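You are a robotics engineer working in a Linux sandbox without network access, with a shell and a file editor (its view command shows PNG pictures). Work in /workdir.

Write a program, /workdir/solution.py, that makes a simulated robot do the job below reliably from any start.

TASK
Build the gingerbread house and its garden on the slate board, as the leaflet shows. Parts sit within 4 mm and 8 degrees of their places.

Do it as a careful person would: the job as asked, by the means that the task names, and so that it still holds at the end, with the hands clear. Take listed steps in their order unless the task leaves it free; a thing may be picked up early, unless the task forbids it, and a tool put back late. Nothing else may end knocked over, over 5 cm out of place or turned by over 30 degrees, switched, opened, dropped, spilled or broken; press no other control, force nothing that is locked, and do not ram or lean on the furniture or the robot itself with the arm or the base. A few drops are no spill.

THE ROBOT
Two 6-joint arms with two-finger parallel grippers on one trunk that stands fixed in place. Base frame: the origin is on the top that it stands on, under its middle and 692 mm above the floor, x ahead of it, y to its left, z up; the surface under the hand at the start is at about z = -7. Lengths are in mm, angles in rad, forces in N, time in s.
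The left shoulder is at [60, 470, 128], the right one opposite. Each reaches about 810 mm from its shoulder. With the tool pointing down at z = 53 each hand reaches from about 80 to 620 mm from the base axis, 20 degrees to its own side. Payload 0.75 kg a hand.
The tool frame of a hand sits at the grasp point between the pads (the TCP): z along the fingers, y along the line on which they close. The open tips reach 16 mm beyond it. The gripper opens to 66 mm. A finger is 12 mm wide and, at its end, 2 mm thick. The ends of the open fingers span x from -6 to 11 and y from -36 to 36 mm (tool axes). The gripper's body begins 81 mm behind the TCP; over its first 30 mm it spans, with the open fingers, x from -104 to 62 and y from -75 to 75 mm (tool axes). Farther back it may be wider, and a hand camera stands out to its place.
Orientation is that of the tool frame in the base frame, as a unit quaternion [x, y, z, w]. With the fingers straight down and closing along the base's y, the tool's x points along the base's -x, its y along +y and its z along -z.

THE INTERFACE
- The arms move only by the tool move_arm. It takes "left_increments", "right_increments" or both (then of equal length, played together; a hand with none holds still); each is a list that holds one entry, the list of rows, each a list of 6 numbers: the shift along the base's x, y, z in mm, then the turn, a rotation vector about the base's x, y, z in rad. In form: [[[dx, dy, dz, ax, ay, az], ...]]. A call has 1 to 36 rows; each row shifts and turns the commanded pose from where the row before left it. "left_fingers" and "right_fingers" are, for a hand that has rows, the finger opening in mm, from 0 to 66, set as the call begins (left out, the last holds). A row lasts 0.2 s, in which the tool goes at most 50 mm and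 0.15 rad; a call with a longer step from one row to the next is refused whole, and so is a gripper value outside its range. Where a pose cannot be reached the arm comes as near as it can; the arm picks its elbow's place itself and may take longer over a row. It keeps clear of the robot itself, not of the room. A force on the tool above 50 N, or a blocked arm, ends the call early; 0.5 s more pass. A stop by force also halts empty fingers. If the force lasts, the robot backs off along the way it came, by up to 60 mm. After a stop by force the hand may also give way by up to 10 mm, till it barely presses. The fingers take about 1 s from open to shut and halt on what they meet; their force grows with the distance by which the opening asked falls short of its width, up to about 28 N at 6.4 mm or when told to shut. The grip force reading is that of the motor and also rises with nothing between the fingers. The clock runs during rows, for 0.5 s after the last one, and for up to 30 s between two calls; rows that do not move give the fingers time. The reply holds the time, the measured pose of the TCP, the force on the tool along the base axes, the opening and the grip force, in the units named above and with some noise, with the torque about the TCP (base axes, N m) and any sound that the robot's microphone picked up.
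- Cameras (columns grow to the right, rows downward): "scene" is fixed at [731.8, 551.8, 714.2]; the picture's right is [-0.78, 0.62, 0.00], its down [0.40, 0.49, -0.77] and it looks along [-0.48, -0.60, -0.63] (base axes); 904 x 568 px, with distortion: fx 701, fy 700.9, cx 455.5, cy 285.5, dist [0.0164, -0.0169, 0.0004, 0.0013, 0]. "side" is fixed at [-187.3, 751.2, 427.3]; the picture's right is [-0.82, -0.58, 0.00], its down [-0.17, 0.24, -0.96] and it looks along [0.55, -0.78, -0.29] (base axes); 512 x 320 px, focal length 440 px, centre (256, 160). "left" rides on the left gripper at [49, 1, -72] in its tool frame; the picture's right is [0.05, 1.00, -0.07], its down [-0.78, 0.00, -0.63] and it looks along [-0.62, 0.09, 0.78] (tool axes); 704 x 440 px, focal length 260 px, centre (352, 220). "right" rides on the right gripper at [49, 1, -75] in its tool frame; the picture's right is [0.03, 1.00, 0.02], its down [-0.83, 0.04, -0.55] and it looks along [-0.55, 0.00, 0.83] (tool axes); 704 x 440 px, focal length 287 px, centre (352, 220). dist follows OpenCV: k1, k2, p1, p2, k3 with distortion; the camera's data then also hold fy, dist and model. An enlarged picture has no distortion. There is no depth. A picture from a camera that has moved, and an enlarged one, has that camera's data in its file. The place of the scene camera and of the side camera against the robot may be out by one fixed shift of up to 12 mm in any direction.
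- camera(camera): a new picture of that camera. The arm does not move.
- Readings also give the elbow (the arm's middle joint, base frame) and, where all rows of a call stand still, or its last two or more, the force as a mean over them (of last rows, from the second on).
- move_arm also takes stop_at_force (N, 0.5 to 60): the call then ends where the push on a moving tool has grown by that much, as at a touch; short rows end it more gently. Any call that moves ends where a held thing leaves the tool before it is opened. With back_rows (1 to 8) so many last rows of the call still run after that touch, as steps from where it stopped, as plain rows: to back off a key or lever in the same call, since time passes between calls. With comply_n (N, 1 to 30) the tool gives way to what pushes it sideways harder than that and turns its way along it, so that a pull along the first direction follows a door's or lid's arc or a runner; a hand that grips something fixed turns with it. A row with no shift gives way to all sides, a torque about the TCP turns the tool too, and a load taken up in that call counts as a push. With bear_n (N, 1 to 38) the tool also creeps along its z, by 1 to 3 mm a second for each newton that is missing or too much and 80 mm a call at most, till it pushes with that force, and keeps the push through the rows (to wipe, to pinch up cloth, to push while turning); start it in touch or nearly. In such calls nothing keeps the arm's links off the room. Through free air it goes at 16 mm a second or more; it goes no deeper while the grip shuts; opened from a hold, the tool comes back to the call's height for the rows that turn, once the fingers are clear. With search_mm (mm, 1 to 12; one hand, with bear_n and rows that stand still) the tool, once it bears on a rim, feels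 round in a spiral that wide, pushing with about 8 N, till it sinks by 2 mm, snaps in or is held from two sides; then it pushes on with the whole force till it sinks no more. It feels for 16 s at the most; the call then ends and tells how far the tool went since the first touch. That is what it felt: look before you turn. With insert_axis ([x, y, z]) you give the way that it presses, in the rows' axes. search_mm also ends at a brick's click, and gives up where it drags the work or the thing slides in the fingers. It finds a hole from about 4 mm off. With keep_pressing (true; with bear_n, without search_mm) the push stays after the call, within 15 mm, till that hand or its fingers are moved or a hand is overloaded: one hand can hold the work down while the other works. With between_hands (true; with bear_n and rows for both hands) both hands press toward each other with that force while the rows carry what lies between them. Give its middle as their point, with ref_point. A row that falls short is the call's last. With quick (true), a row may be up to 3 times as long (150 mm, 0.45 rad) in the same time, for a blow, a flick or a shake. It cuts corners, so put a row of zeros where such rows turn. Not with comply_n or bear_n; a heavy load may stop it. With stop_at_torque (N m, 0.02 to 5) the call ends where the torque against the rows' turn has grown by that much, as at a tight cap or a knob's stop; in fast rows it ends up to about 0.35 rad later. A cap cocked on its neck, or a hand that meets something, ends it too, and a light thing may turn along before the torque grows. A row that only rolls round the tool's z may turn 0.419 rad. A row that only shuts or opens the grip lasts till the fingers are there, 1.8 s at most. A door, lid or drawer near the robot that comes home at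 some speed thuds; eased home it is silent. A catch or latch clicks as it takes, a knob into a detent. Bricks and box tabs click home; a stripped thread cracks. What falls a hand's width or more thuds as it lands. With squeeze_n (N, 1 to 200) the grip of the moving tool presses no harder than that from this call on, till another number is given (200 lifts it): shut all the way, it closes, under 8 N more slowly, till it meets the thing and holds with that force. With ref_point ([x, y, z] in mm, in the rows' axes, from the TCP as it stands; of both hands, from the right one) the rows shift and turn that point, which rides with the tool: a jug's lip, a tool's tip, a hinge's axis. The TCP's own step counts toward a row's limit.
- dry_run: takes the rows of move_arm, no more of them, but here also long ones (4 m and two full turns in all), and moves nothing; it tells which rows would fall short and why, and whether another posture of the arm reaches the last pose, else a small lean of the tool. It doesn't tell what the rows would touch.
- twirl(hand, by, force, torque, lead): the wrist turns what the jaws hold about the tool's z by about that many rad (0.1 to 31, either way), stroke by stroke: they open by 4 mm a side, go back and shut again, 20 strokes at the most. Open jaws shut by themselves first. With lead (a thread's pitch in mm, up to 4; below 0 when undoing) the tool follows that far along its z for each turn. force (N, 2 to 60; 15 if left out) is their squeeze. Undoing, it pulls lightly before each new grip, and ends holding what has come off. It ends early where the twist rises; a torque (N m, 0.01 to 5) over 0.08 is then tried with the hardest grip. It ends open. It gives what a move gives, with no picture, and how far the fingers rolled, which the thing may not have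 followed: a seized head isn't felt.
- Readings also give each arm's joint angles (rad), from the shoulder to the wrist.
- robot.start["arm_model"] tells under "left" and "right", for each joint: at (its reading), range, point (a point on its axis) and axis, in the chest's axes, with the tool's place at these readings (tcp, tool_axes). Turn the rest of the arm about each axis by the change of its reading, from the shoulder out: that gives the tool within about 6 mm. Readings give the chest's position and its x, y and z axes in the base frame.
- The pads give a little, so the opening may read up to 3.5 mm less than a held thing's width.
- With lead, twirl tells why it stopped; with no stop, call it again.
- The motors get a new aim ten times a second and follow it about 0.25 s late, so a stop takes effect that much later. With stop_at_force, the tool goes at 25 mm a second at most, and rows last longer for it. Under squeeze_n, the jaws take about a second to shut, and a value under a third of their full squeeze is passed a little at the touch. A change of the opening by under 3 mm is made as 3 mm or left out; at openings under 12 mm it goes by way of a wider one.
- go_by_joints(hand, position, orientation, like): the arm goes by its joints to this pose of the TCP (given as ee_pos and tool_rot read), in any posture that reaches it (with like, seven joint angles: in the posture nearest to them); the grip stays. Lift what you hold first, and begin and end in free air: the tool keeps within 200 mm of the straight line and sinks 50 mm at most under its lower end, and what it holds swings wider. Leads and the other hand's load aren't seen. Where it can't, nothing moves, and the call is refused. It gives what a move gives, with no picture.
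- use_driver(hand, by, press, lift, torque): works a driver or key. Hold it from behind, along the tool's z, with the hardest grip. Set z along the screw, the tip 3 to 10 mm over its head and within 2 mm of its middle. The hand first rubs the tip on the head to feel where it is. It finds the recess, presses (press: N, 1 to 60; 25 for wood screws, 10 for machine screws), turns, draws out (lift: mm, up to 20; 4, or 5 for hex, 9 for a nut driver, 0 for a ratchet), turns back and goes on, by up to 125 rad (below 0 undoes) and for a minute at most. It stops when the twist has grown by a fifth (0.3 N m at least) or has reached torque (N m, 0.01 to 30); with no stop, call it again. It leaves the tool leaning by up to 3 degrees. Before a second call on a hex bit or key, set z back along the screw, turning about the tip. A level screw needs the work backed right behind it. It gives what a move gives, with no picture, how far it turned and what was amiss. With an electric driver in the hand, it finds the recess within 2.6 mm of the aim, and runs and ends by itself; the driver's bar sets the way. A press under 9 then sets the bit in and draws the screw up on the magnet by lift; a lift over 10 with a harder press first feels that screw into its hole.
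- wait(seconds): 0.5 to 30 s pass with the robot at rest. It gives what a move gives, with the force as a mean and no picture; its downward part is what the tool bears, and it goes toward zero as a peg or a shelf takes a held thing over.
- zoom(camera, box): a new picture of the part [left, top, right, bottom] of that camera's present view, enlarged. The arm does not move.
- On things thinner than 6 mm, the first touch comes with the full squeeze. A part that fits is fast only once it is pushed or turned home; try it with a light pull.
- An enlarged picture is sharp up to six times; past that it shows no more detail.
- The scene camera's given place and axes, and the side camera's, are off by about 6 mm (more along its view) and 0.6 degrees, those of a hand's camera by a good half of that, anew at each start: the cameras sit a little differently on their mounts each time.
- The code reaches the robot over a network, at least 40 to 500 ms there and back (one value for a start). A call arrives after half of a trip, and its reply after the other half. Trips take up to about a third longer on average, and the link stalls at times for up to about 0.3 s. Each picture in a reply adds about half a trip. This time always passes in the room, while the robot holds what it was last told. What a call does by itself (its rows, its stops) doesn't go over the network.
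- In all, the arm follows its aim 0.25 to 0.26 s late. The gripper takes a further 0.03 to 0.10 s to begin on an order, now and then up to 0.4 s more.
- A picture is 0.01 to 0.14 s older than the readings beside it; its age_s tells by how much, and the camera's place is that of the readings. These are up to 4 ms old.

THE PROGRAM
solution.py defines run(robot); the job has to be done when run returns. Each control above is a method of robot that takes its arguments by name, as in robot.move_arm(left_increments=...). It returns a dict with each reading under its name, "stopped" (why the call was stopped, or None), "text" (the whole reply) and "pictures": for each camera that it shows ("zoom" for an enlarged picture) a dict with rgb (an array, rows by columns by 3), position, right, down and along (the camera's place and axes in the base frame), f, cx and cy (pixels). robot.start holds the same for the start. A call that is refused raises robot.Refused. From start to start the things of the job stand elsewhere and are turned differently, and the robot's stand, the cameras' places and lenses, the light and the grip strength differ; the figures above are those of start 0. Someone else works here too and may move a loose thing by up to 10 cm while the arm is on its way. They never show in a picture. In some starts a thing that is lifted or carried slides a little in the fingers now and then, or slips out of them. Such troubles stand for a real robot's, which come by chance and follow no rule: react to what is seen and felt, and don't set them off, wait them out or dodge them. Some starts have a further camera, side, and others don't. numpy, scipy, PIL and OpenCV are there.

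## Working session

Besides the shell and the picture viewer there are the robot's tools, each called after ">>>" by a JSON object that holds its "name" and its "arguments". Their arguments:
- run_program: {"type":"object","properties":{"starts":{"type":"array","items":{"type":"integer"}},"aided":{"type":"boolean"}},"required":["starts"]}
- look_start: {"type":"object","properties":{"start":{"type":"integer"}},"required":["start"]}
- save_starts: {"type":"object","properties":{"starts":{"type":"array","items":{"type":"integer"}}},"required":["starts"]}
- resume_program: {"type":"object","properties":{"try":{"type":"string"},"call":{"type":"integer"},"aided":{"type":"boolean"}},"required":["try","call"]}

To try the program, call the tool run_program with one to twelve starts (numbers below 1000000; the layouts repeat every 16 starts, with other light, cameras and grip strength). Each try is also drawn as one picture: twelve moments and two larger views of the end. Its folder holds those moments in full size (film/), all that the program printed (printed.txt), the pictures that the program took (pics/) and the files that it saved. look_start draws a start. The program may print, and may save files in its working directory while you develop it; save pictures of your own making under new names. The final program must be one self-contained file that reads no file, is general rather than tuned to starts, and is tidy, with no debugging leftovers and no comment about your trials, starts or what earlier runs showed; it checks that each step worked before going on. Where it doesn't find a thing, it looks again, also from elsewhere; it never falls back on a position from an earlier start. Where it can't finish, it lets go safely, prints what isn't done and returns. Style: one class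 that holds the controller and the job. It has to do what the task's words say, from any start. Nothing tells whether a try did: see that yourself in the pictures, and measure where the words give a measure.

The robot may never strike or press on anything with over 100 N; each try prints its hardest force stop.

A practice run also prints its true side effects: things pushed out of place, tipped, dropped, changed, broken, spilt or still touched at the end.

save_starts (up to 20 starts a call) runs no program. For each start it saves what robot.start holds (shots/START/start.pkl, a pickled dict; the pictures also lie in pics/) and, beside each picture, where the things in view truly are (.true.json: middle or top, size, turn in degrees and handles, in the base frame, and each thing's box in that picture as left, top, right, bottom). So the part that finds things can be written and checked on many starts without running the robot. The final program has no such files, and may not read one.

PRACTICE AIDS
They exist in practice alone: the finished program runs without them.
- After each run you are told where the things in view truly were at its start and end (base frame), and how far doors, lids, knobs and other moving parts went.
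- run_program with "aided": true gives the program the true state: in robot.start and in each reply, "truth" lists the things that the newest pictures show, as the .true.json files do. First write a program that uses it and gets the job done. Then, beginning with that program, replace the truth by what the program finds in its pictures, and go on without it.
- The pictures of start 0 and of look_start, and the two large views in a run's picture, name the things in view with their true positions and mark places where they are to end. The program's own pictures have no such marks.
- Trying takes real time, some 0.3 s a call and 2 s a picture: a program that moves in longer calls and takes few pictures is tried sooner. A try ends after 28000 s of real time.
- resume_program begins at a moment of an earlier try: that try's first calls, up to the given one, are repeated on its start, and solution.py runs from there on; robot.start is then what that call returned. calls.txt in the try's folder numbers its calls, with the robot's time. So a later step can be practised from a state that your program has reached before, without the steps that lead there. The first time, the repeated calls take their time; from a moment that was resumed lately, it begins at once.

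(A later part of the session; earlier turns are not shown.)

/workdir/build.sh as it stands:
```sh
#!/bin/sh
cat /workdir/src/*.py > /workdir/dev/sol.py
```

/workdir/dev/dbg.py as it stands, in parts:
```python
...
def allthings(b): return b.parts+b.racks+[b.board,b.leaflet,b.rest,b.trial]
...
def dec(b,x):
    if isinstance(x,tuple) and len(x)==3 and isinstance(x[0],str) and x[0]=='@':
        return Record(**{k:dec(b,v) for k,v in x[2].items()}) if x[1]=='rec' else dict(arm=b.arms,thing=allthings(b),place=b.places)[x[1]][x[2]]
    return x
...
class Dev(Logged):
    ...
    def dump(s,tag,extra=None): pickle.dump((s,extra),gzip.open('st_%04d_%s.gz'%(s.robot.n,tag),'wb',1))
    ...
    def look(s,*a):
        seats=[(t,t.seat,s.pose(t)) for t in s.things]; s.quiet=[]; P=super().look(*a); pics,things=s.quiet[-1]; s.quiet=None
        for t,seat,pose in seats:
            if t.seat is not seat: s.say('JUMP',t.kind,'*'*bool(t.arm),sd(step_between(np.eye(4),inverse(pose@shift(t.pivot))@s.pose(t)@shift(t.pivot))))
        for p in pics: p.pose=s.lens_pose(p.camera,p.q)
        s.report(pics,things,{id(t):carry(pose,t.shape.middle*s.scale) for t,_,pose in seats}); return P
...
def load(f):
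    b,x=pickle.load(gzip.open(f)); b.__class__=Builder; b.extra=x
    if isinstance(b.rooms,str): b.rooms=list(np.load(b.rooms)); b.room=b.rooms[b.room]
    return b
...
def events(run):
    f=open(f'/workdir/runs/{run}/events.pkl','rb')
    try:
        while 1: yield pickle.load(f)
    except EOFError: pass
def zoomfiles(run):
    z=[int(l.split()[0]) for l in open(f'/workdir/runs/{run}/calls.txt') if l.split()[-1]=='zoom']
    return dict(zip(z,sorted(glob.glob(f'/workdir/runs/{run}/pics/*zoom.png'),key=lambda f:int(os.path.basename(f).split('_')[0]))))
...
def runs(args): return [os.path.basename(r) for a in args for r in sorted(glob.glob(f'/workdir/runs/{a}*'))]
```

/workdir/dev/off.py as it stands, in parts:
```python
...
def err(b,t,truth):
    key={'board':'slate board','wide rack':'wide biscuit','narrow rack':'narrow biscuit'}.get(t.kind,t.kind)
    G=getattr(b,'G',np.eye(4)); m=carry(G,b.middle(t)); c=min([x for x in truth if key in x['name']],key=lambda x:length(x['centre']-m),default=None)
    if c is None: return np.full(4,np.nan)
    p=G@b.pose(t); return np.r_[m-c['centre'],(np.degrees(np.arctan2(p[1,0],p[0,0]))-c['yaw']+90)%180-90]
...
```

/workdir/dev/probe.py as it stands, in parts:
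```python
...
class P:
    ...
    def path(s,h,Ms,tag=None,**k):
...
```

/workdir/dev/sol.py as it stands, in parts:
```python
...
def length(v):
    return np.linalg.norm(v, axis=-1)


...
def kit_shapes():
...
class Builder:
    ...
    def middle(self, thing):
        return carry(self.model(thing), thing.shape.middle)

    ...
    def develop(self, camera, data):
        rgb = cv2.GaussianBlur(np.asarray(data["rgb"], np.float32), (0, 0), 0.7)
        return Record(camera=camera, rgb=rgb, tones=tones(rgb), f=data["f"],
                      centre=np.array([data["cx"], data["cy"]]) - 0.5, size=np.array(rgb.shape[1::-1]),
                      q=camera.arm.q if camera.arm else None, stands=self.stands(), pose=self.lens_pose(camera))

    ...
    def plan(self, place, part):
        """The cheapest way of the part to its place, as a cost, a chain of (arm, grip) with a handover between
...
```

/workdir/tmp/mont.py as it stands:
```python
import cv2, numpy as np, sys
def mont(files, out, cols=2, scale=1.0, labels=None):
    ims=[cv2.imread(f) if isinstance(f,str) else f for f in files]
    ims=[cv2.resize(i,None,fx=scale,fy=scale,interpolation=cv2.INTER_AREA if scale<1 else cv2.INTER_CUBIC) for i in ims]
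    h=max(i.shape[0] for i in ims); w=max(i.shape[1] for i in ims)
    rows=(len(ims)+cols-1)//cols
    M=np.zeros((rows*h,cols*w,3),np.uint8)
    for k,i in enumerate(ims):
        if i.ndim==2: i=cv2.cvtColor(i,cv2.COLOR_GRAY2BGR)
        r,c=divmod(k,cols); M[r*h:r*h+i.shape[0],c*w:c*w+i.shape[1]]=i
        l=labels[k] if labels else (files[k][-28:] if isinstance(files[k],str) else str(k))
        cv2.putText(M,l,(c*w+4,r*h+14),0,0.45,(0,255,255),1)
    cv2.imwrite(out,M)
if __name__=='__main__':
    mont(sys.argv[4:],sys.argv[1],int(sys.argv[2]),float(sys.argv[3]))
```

View /workdir/tmp/m.png

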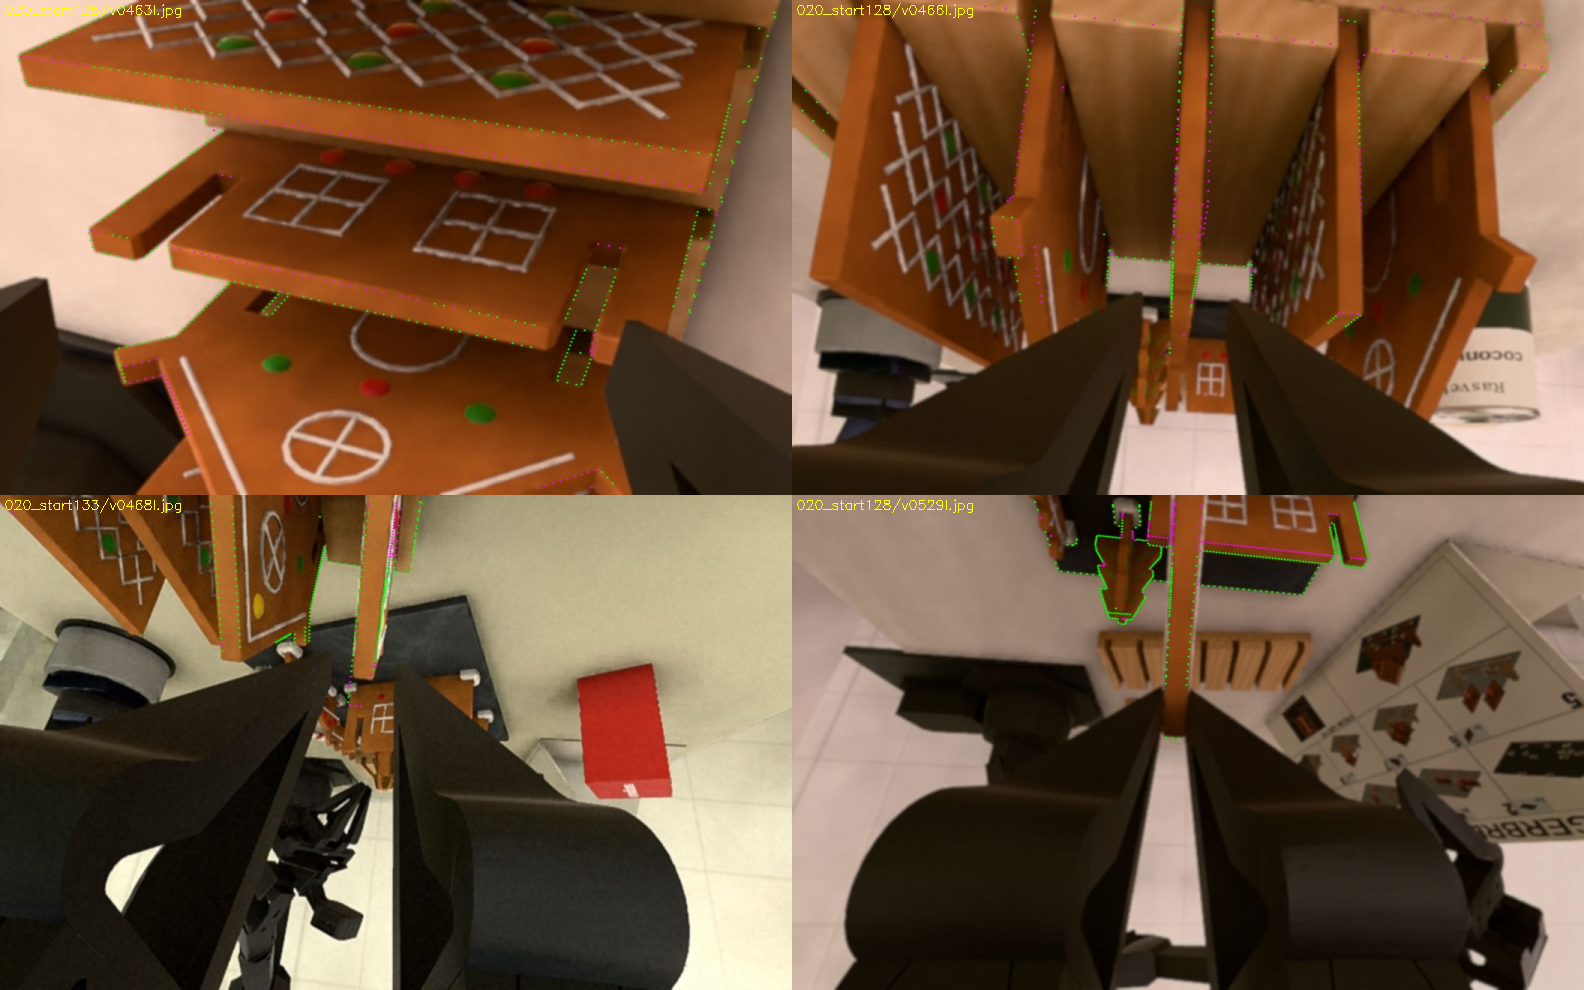

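```bash
cd /workdir && cat > tmp/t1.py <<'E'
import sys; sys.path[:0]=['/workdir/dev','/workdir/tmp']
from dbg import *
e=[e for e in events('020_start128') if e['name']=='look' and e['n']==526][0]
for t in e['truth'][:40]: print(str({k:v for k,v in t.items() if k not in('box',)})[:200])
E
python3 tmp/t1.py | cut -c1-190 | head -24; cat dev/off.py | head -60
```

```text
{'name': 'slate board', 'centre': [302.0, -55.0, 2.0], 'size': [289.0, 241.0, 18.0], 'yaw': -90.0, 'tilt': 0, 'foot_top_z': [-7.0, 11.0]}
{'name': 'gingerbread side wall', 'centre': [341.0, -9.0, 41.0], 'size': [135.0, 7.0, 77.0], 'yaw': 0.0, 'tilt': 0, 'foot_top_z': [2.0, 80.0]}
{'name': 'gingerbread side wall', 'centre': [341.0, -101.0, 41.0], 'size': [135.0, 7.0, 77.0], 'yaw': 180.0, 'tilt': 0, 'foot_top_z': [2.0, 80.0]}
{'name': 'gingerbread gable', 'centre': [237.0, 291.0, 71.0], 'size': [150.0, 7.0, 130.0], 'yaw': 91.0, 'tilt': 0, 'foot_top_z': [6.0, 137.0]}
{'name': 'gingerbread gable', 'centre': [292.0, -59.0, 154.0], 'size': [150.0, 7.0, 130.0], 'yaw': 90.0, 'tilt': 1, 'foot_top_z': [88.0, 221.0]}
{'name': 'gingerbread lower tree half', 'centre': [251.0, -160.0, 43.0], 'size': [54.0, 7.0, 81.0], 'yaw': 90.0, 'tilt': 0, 'foot_top_z': [2.0, 83.0]}
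{'name': 'gingerbread lower tree half', 'centre': [253.0, 52.0, 43.0], 'size': [54.0, 7.0, 81.0], 'yaw': 90.0, 'tilt': 0, 'foot_top_z': [2.0, 83.0]}
{'name': 'gingerbread upper tree half', 'centre': [253.0, 52.0, 43.0], 'size': [54.0, 7.0, 81.0], 'yaw': 180.0, 'tilt': 0, 'foot_top_z': [2.0, 83.0]}
{'name': 'gingerbread upper tree half', 'centre': [251.0, -161.0, 43.0], 'size': [54.0, 7.0, 81.0], 'yaw': 180.0, 'tilt': 0, 'foot_top_z': [2.0, 84.0]}
{'name': 'gingerbread fence', 'centre': [198.0, 12.0, 22.0], 'size': [77.0, 7.0, 39.0], 'yaw': -90.0, 'tilt': 0, 'foot_top_z': [2.0, 41.0]}
{'name': 'gingerbread fence', 'centre': [197.0, -119.0, 22.0], 'size': [77.0, 7.0, 39.0], 'yaw': 90.0, 'tilt': 0, 'foot_top_z': [2.0, 41.0]}
{'name': 'gingerbread toadstool', 'centre': [242.0, -14.0, 25.0], 'size': [40.0, 7.0, 45.0], 'yaw': 90.0, 'tilt': 0, 'foot_top_z': [2.0, 48.0]}
{'name': 'gingerbread roof panel', 'centre': [195.0, 290.0, 49.0], 'size': [135.0, 7.0, 85.0], 'yaw': 91.0, 'tilt': 0, 'foot_top_z': [6.0, 91.0]}
{'name': 'gingerbread roof panel', 'centre': [319.0, 292.0, 49.0], 'size': [135.0, 7.0, 85.0], 'yaw': -89.0, 'tilt': 0, 'foot_top_z': [6.0, 91.0]}
{'name': 'candy stick', 'centre': [129.0, -53.0, -1.0], 'size': [125.0, 12.0, 12.0], 'yaw': 91.0, 'tilt': 11, 'foot_top_z': [-8.0, 5.0]}
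{'name': 'narrow biscuit rack', 'centre': [335.0, -321.0, 6.0], 'size': [96.0, 259.0, 27.0], 'yaw': -84.0, 'tilt': 0, 'foot_top_z': [-7.0, 20.0]}
"""offline replay of the survey probes"""
import os; os.environ['OPENBLAS_NUM_THREADS']='1'
import sys,glob,time,pickle; sys.path[:0]=['/workdir/dev','/workdir/tmp']
from sol import *
import probe,u
from mont import mont
cv2.setNumThreads(1)
np.set_printoptions(precision=1,suppress=True,linewidth=200)
def setup(n):
    run=sorted(glob.glob(f'/workdir/runs/0[01][09]_start{n}'))[-1]; L=probe.loadlog(run)
    st=dict(L[0]['r']); st['pictures']={c:u.load(f'{run}/pics/000_{c}.png') for c in('scene','left','right')}
    b=Builder(Record(start=st)); P={}; truth={}
    for e in L:
        if e['kind']!='pic': continue
        for a in b.arms: b.read(a,e['r'])
        for t in e['truth']: truth[t['name'],tuple(np.round(np.array(t['centre'])/15))]=t
        if e['tag']!='scene': P.setdefault(e['tag'],[]).append(b.develop(b.cameras[e['cam']],u.load(e['file'])))
    return b,P,list(truth.values())
def err(b,t,truth):
    key={'board':'slate board','wide rack':'wide biscuit','narrow rack':'narrow biscuit'}.get(t.kind,t.kind)
    G=getattr(b,'G',np.eye(4)); m=carry(G,b.middle(t)); c=min([x for x in truth if key in x['name']],key=lambda x:length(x['centre']-m),default=None)
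    if c is None: return np.full(4,np.nan)
    p=G@b.pose(t); return np.r_[m-c['centre'],(np.degrees(np.arctan2(p[1,0],p[0,0]))-c['yaw']+90)%180-90]
def draw(b,pic,things=None,k=2,tracks=None):
    im=cv2.resize(pic.rgb[:,:,::-1],None,fx=k,fy=k,interpolation=cv2.INTER_CUBIC).clip(0,255).astype(np.uint8)
    for t in b.outlines(pic,things or b.things) if tracks is None else [t for t in tracks if t.picture is pic]:
        t.points,t.normals=b.edge_points(t.thing,pic.pose[:3,3],t.samples); b.linearise(t); w,f=edge_candidates(pic,t.pixels,t.across,t.cues,3)
        ok=(f*np.exp(-.5*(w/(1.5*np.hypot(.45,.15*t.grain))[:,None])**2)).sum(1)>.12
        for p,o in zip(t.pixels,ok): cv2.circle(im,tuple(np.round((p+.5)*k*16-8).astype(int).tolist()),12,(0,255,0) if o else (255,0,255),-1,cv2.LINE_AA,4)
    return im
def align(b,truth):
    b.G=np.eye(4); ts=[t for t in b.things if 'rack' not in t.kind and t.kind not in('leaflet','stick rest')]
    for _ in range(2):
        A=np.array([carry(b.G,b.middle(t)) for t in ts]); E=np.array([err(b,t,truth)[:3] for t in ts]); ok=length(E)<20; A=A[ok]; B=A-E[ok]
        R=np.eye(4); R[:3,:3]=Rotation.align_vectors(B-B.mean(0),A-A.mean(0))[0].as_matrix(); b.G=shift(B.mean(0))@R@shift(-A.mean(0))@b.G
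def one(n):
    t0=time.time(); b,P,truth=setup(n); S=P['survey']+P['scenefull']
    ok=[b.find_board(S)]+[b.find_rack(r,S) for r in b.racks]; lead=[]
    tb=[t for t in truth if t['name']=='slate board'][0]
    b.fuse_each(S,b.things)
    for p in P['rack']: p.pose=b.lens_pose(p.camera,p.q)
    for r in b.racks:
        V=b.best_views(P['rack'],r,4); b.fuse_each(V,[r,b.board]); lead.append(b.read_rack(r,r.stock,V)); b.fuse_each(V,[r]+r.stock)
    for p in S: p.pose=b.lens_pose(p.camera,p.q)
    ok.append(b.find_candy(S)); b.find_leaflet(S); b.find_rest(S); b.map_room(S); align(b,truth)
    print(n,np.array(ok,int),f"s {b.scale/((tb['size'][0]+tb['size'][1])/550):.4f}",err(b,b.board,truth),'lead',np.array(lead,int),*[np.abs([err(b,p,truth) for p in r.stock]).max(0) for r in b.racks],'candy',err(b,b.candy,truth) if b.knows(b.candy) else '',f'{time.time()-t0:.0f}s',flush=True)
    return b,P,truth
def job(n):
    b,P,truth=one(n); b.robot=None; pickle.dump((b,{k:[p.pose for p in v] for k,v in P.items()}),open(f'/workdir/tmp/st{n}.pkl','wb'))
def restore(n):
    _,P,truth=setup(n); b,poses=pickle.load(open(f'/workdir/tmp/st{n}.pkl','rb'))
    for k in P:
        for p,m in zip(P[k],poses[k]): p.pose=m
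    return b,P,truth
if __name__=='__main__':
    import multiprocessing as mp
    mp.Pool(2).map(job,[int(a) for a in sys.argv[1:]] or range(96,112),1)
```

```bash
cd /workdir && cat > dev/replay.py <<'E'
"""offline replay of the estimator on a logged aided run: python3 dev/replay.py 020 ..."""
import sys; sys.path[:0]=['/workdir/dev','/workdir/tmp']
from dbg import *
def replay(run,first=0,last=9999,hook=None,fix=None):
    f=[x for x in sorted(glob.glob(f'/workdir/runs/{run}/st_*plan.gz')) if int(x.split('st_')[-1][:4])>=first][0]
    n0=int(f.split('st_')[-1][:4]); b=fresh(load(f)); Zf=zoomfiles(run); out=[]; off=np.zeros(3)
    for e in events(run):
        if e['n']<n0: continue
        if e['n']>last or e['name'].startswith('find'): break
        for a,(a.q,a.gap) in zip(b.arms,e['arms']): pass
        args=[dec(b,x) for x in e['args']]; kw={k:dec(b,x) for k,x in e['kw'].items()}
        if e['name']!='look': getattr(b,e['name'])(*args,**kw); continue
        b.snap=lambda name,*a: b.develop(b.cameras[name],u.load(Zf[e['shots'][name]])) if name in e['shots'] else None
        if fix: args=fix(b,e,args)
        seats=[(t,t.seat,b.middle(t)) for t in b.things]; P=b.look(*args,**kw)
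        seen=[t for t in b.things if t.shown>20]; E=np.array([err(b,t,e['truth'])[:3] for t in seen]).reshape(-1,3)
        ref=np.array([x for t,x in zip(seen,E) if not t.arm and length(x)<15]).reshape(-1,3)
        if len(ref)>2: off=np.median(ref,0)
        r=dict(n=e['n'],jumps=[(t.kind[:3]+'*'*bool(t.arm),length(b.middle(t)-m),length(err(b,t,e['truth'])[:3]-off)) for t,s,m in seats if t.seat is not s],
               errs=[(t.kind[:3]+'*'*bool(t.arm),x-off,t.shown,t.matched,len(P)) for t,x in zip(seen,E)])
        out.append(r)
        if hook: hook(b,e,P,r)
    return b,out
def job(run):
    b,out=replay(run,last=int(os.environ.get('LAST',780)))
    s=run+' jumps '+' '.join('%d%s:%.0f>%.0f'%(r['n'],*j) for r in out for j in r['jumps'])
    s+='\n   errs '+' '.join('%d%s:%.0f(%.2f)'%(r['n'],k,length(x),m) for r in out for k,x,sh,m,_ in r['errs'] if length(x)>3.2 and k[:3] not in('wid','nar','boa'))[:400]
    H=np.array([length(x) for r in out for k,x,*_ in r['errs'] if k[-1]=='*']); s+='\n   held rms %.2f max %.1f'%(np.sqrt(np.nanmean(H**2)),np.nanmax(H))
    print(s,flush=True); pickle.dump(out,open(f'/workdir/tmp/rep_{run}.pkl','wb'))
if __name__=='__main__':
    import multiprocessing as mp
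    mp.Pool(2).map(job,runs(sys.argv[1:]),1)
E
cat >> dev/dbg.py <<'E'
def fresh(b):
    """gives a loaded state the shapes of the present source"""
    new=kit_shapes()
    for t in allthings(b):
        if t is not b.leaflet: t.shape=new[t.kind]
    b.shapes=new; return b
E
./build.sh; time python3 dev/replay.py 020
```

```text
020_start130 jumps 168toa:14>241
   errs 80toa:227(0.12) 83toa:227(0.00) 121fen:39(0.00) 125fen:39(0.15) 165toa:227(0.33) 168toa:241(0.73) 300low:255(0.07) 303low:255(0.05) 363low:306(0.04) 363upp:40(0.03) 366low:306(0.11) 366upp:40(0.20)
   held rms 0.83 max 1.9
020_start128 jumps 126toa:6>309 178toa:6>0 252low:11>33 395toa:1>1 526gab*:15>1 736roo:12>1
   errs 39can:4(0.96) 42can:3(0.99) 69can*:4(0.87) 76can:4(0.92) 123toa:314(0.00) 126toa:309(0.72) 165fen:38(0.02) 168fen:38(0.26) 249low:39(0.12) 252low:33(0.67) 296low:220(0.06) 299low:220(0.07) 353upp:39(0.00) 353toa:302(0.01) 356upp:39(0.03) 356toa:302(0.00) 725roo:13(0.59) 731roo:12(0.54) 777roo:25(0.31)
   held rms 1.20 max 3.6
020_start131 jumps 110toa:3>4 184toa:2>1
   errs 83toa:216(0.04) 86toa:216(0.06) 110toa:4(0.63) 123fen:40(0.11) 127fen:40(0.24) 164toa:217(0.04) 167toa:217(0.23)
   held rms 1.20 max 1.8
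020_start134 jumps 84toa:7>299 249low:15>221 636fen:17>197
   errs 61toa*:4(0.83) 68toa*:4(0.83) 75toa:4(0.73) 81toa:306(0.01) 84toa:299(0.77) 123fen:37(0.03) 126fen:37(0.27) 164toa:298(0.10) 167toa:298(0.00) 205low:38(0.07) 208low:38(0.20) 246low:205(0.22) 249low:221(0.63) 301upp:38(0.00) 305upp:38(0.09) 636low:185(0.02) 639low:185(0.16)
   held rms 1.17 max 3.8
020_start133 jumps 82toa:6>264 190fen:1>1 226toa:26>290 325low:13>163 467gab:1>1 670toa:9>9 683toa:9>0 704roo:13>0 715roo:10>0 754roo:10>0 760roo:10>0
   errs 82toa:264(0.71) 85toa:264(0.00) 130can:87(0.00) 130fen:39(0.00) 133fen:38(0.12) 223toa:264(0.00) 226toa:290(0.91) 265low:220(0.02) 268low:220(0.06) 322upp:39(0.13) 322low:151(0.21) 325upp:39(0.02) 325low:163(0.76) 670toa:9(0.85) 710roo:10(0.59)
   held rms 0.97 max 2.4
020_start137 jumps 87toa:29>363 219low:23>39
   errs 84toa:337(0.00) 87toa:363(0.82) 130fen:40(0.14) 133fen:40(0.29) 216low:40(0.04) 219low:39(0.68) 267toa:363(0.25) 270toa:363(0.00) 322low:308(0.16) 322upp:41(0.01) 325low:308(0.00) 325upp:41(0.09) 661fen:360(0.07)
   held rms 1.05 max 2.1
020_start135 jumps 212low:10>10 223low*:9>1 708roo:5>0
   errs 80toa:276(0.06) 83toa:276(0.00) 124fen:37(0.08) 127fen:38(0.30) 209low:38(0.08) 212low:5(0.74) 212low:38(0.05) 212low:10(0.60) 251low:299(0.04) 254low:299(0.02) 305low:289(0.00) 305toa:276(0.08) 308low:289(0.04) 308toa:276(0.18)
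   held rms 0.91 max 2.2
020_start138 jumps 88toa:5>286 251low:6>285 349toa:1>1 575toa:3>3
   errs 85toa:286(0.04) 88toa:286(0.83) 126fen:41(0.00) 129fen:41(0.16) 206low:41(0.13) 206toa:285(0.02) 209low:41(0.06) 209toa:286(0.00) 248low:288(0.06) 251low:285(0.68) 301upp:41(0.08) 304upp:41(0.01)
   held rms 1.03 max 2.1
real	1m38.268s
user	2m42.693s
sys	0m6.280s
```

```bash
cd /workdir && sed -i "s/if e\['n'\]<n0: continue/if e['n']<=n0: continue/" dev/replay.py && time python3 dev/replay.py 020
cat > tmp/t2.py <<'E'
import sys; sys.path[:0]=['/workdir/dev','/workdir/tmp']
from dbg import *
for run in runs(sys.argv[1:]):
    H={}; out=[]
    for e in events(run):
        if e['name']!='look': continue
        for t in e['truth']:
            if 'gingerbread' in t['name'] or 'centre' not in t: continue
            c=np.array(t['centre']); L=H.setdefault(t['name'],[])
            if L and min(length(c-x) for x in L)>2.5: out.append('%d %s %.0f'%(e['n'],t['name'][:12],length(c-L[-1])))
            if not L or min(length(c-x) for x in L)>2.5: L.append(c)
    print(run,'; '.join(out))
E
python3 tmp/t2.py 020
```

```text
020_start130 jumps 
   errs 
   held rms 0.78 max 1.5
020_start128 jumps 384toa:1>1 526gab*:15>1 736roo:12>1
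   errs 39can:4(0.95) 42can:3(0.99) 69can*:4(0.87) 76can:4(0.93) 725roo:13(0.60) 731roo:12(0.54) 777roo:25(0.31)
   held rms 1.19 max 3.6
020_start131 jumps 110toa:3>4 177toa:2>1
   errs 110toa:4(0.65)
   held rms 1.12 max 1.5
020_start134 jumps 
   errs 54toa*:3(0.84) 61toa*:4(0.83) 68toa*:4(0.83) 75toa:4(0.73) 301upp:3(0.90)
   held rms 1.25 max 4.0
020_start133 jumps 190fen:1>1 467gab:9>10 670toa:2>2 690toa:1>1 704roo:13>0 710roo:13>0 754roo:10>0 760roo:10>0
   errs 130can:87(0.00) 467gab:10(0.61)
   held rms 0.96 max 2.4
020_start135 jumps 708roo:5>0 780roo:5>5
   errs 780roo:5(0.88)
   held rms 0.92 max 2.5
020_start137 jumps 
   errs 
   held rms 1.04 max 2.1
020_start138 jumps 268fen:1>1 322toa:1>1
   errs 
   held rms 1.06 max 2.1
020_start128 55 candy stick 142; 62 candy stick 20; 69 candy stick 8; 309 narrow biscu 3
020_start130 729 wide biscuit 3
020_start131 
020_start133 82 candy stick 88
020_start134 652 candy stick 372; 659 candy stick 22; 666 candy stick 4; 673 candy stick 7
020_start135 1202 candy stick 299; 1209 candy stick 20; 1216 candy stick 7; 1223 candy stick 7
020_start137 322 narrow biscu 3; 681 candy stick 349; 688 candy stick 18; 697 candy stick 9; 704 candy stick 6
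020_start138 660 candy stick 452; 667 candy stick 21; 674 candy stick 9; 681 candy stick 5
real	1m37.815s
user	2m35.652s
sys	0m7.439s
```

```bash
cd /workdir && cat > tmp/t3.py <<'E'
import sys; sys.path[:0]=['/workdir/dev','/workdir/tmp']
from dbg import *
for run,k,a,z in (('020_start134','toa',40,130),('020_start131','toa',40,190),('020_start128','can',30,80)):
    print(run,' '.join('%d%s %.2f;'%(r['n'],x,m) for r in pickle.load(open(f'/workdir/tmp/rep_{run}.pkl','rb')) if a<=r['n']<=z for kk,x,sh,m,_ in r['errs'] if kk[:3]==k))
import collections
A=collections.defaultdict(list)
for run in runs(['020']):
    for r in pickle.load(open(f'/workdir/tmp/rep_{run}.pkl','rb')):
        for k,x,sh,m,n in r['errs']:
            if length(x)<6: A[k].append(np.r_[x,m])
for k,v in sorted(A.items()): v=np.array(v); print(k,len(v),v.mean(0)[:3],v.std(0)[:3],np.round(np.percentile(v[:,3],[1,10,50])*100))
E
python3 tmp/t3.py; cd runs; ls 020_start134/v00[5-7]* | tr '\n' ' '; python3 ../tmp/mont.py /workdir/tmp/m.png 2 0.75 020_start134/v006[2345]*.jpg 020_start131/v017[89]*.jpg
```

```text
020_start134 41[ 0.3 -0.4  0.4] 0.68; 44[ 0.4 -0.2  0.2] 0.43; 54[-1.6 -2.8 -0.2] 0.84; 61[-1.8 -3.4 -0.1] 0.83; 68[-2.2 -3.2 -0.7] 0.83; 75[-2.4 -3.3 -0.8] 0.73;
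020_start131 43[ 0.1 -0.1  0.4] 0.65; 46[ 0.1 -0.1  0.2] 0.52; 56[ 0.9 -0.9 -0.2] 0.84; 63[ 0.7 -0.4 -1.1] 0.79; 70[ 0.7 -0.9 -1. ] 0.74; 77[ 0.3 -0.7 -1.1] 0.76; 96[ 0.7 -0.3 -0.4] 0.80; 103[ 0.7 -0.3 -0.5] 0.48; 110[ 2.2 -1.4 -2.7] 0.65; 117[ 1.5 -0.8 -2.2] 0.66; 177[ 0.8  0.  -0. ] 0.62; 184[ 0.9  0.  -0. ] 0.63;
020_start128 39[ 3.4  0.  -1. ] 0.95; 42[ 3.3  0.3 -0.7] 0.99; 55[ 2.8 -0.5 -0. ] 0.62; 62[ 2.8 -0.8 -0.9] 0.71; 69[ 3.1 -1.3 -1.2] 0.87; 76[ 3.  -2.4 -1.4] 0.93;
boa 389 [-0.1  0.1 -0.1] [0.7 0.5 0.3] [73. 87. 95.]
can 17 [ 1.5 -0.2 -0.4] [1.1 0.8 0.4] [83. 85. 95.]
can* 12 [ 0.7 -0.5 -0.3] [1.3 0.6 0.5] [55. 57. 77.]
fen 258 [ 0.  -0.2  0.1] [0.4 0.4 0.3] [51. 70. 81.]
fen* 49 [ 0.1 -0.1  0.1] [0.6 0.4 0.5] [65. 81. 87.]
gab 288 [ 0.  -0.1 -0.1] [0.5 0.4 0.3] [54. 68. 86.]
gab* 60 [ 0.1 -0.   0.1] [0.5 0.4 0.4] [68. 79. 85.]
low 372 [-0.   0.1  0. ] [0.4 0.4 0.2] [45. 73. 88.]
low* 50 [-0.1 -0.   0.3] [0.7 0.7 0.5] [58. 83. 91.]
nar 114 [-0.1  0.1  0.2] [0.5 0.5 0.4] [67. 75. 90.]
roo 223 [-0.  -0.1 -0.1] [0.6 0.5 0.4] [53. 74. 91.]
roo* 57 [0.  0.  0.1] [0.4 0.4 0.5] [74. 81. 92.]
sid 292 [-0.  0. -0.] [0.4 0.4 0.2] [40. 57. 78.]
sid* 48 [-0.   0.1  0. ] [0.6 0.4 0.4] [80. 83. 87.]
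toa 251 [ 0.1 -0.   0.2] [0.5 0.4 0.4] [39. 58. 73.]
toa* 24 [-0.1 -0.8 -0.2] [1.3 1.2 0.5] [61. 65. 74.]
upp 324 [-0.   0.1 -0. ] [0.5 0.5 0.2] [57. 78. 91.]
upp* 61 [-0.   0.   0.2] [0.4 0.5 0.5] [74. 88. 94.]
wid 80 [0.  0.1 0.1] [0.7 0.5 0.3] [53. 78. 97.]
020_start134/v0055s.jpg 020_start134/v0056r.jpg 020_start134/v0057l.jpg 020_start134/v0058s.jpg 020_start134/v0062s.jpg 020_start134/v0063r.jpg 020_start134/v0064l.jpg 020_start134/v0065s.jpg 020_start134/v0069s.jpg 020_start134/v0070r.jpg 020_start134/v0071l.jpg 020_start134/v0072s.jpg 020_start134/v0076s.jpg 020_start134/v0077r.jpg 020_start134/v0078l.jpg 020_start134/v0079s.jpg 
```

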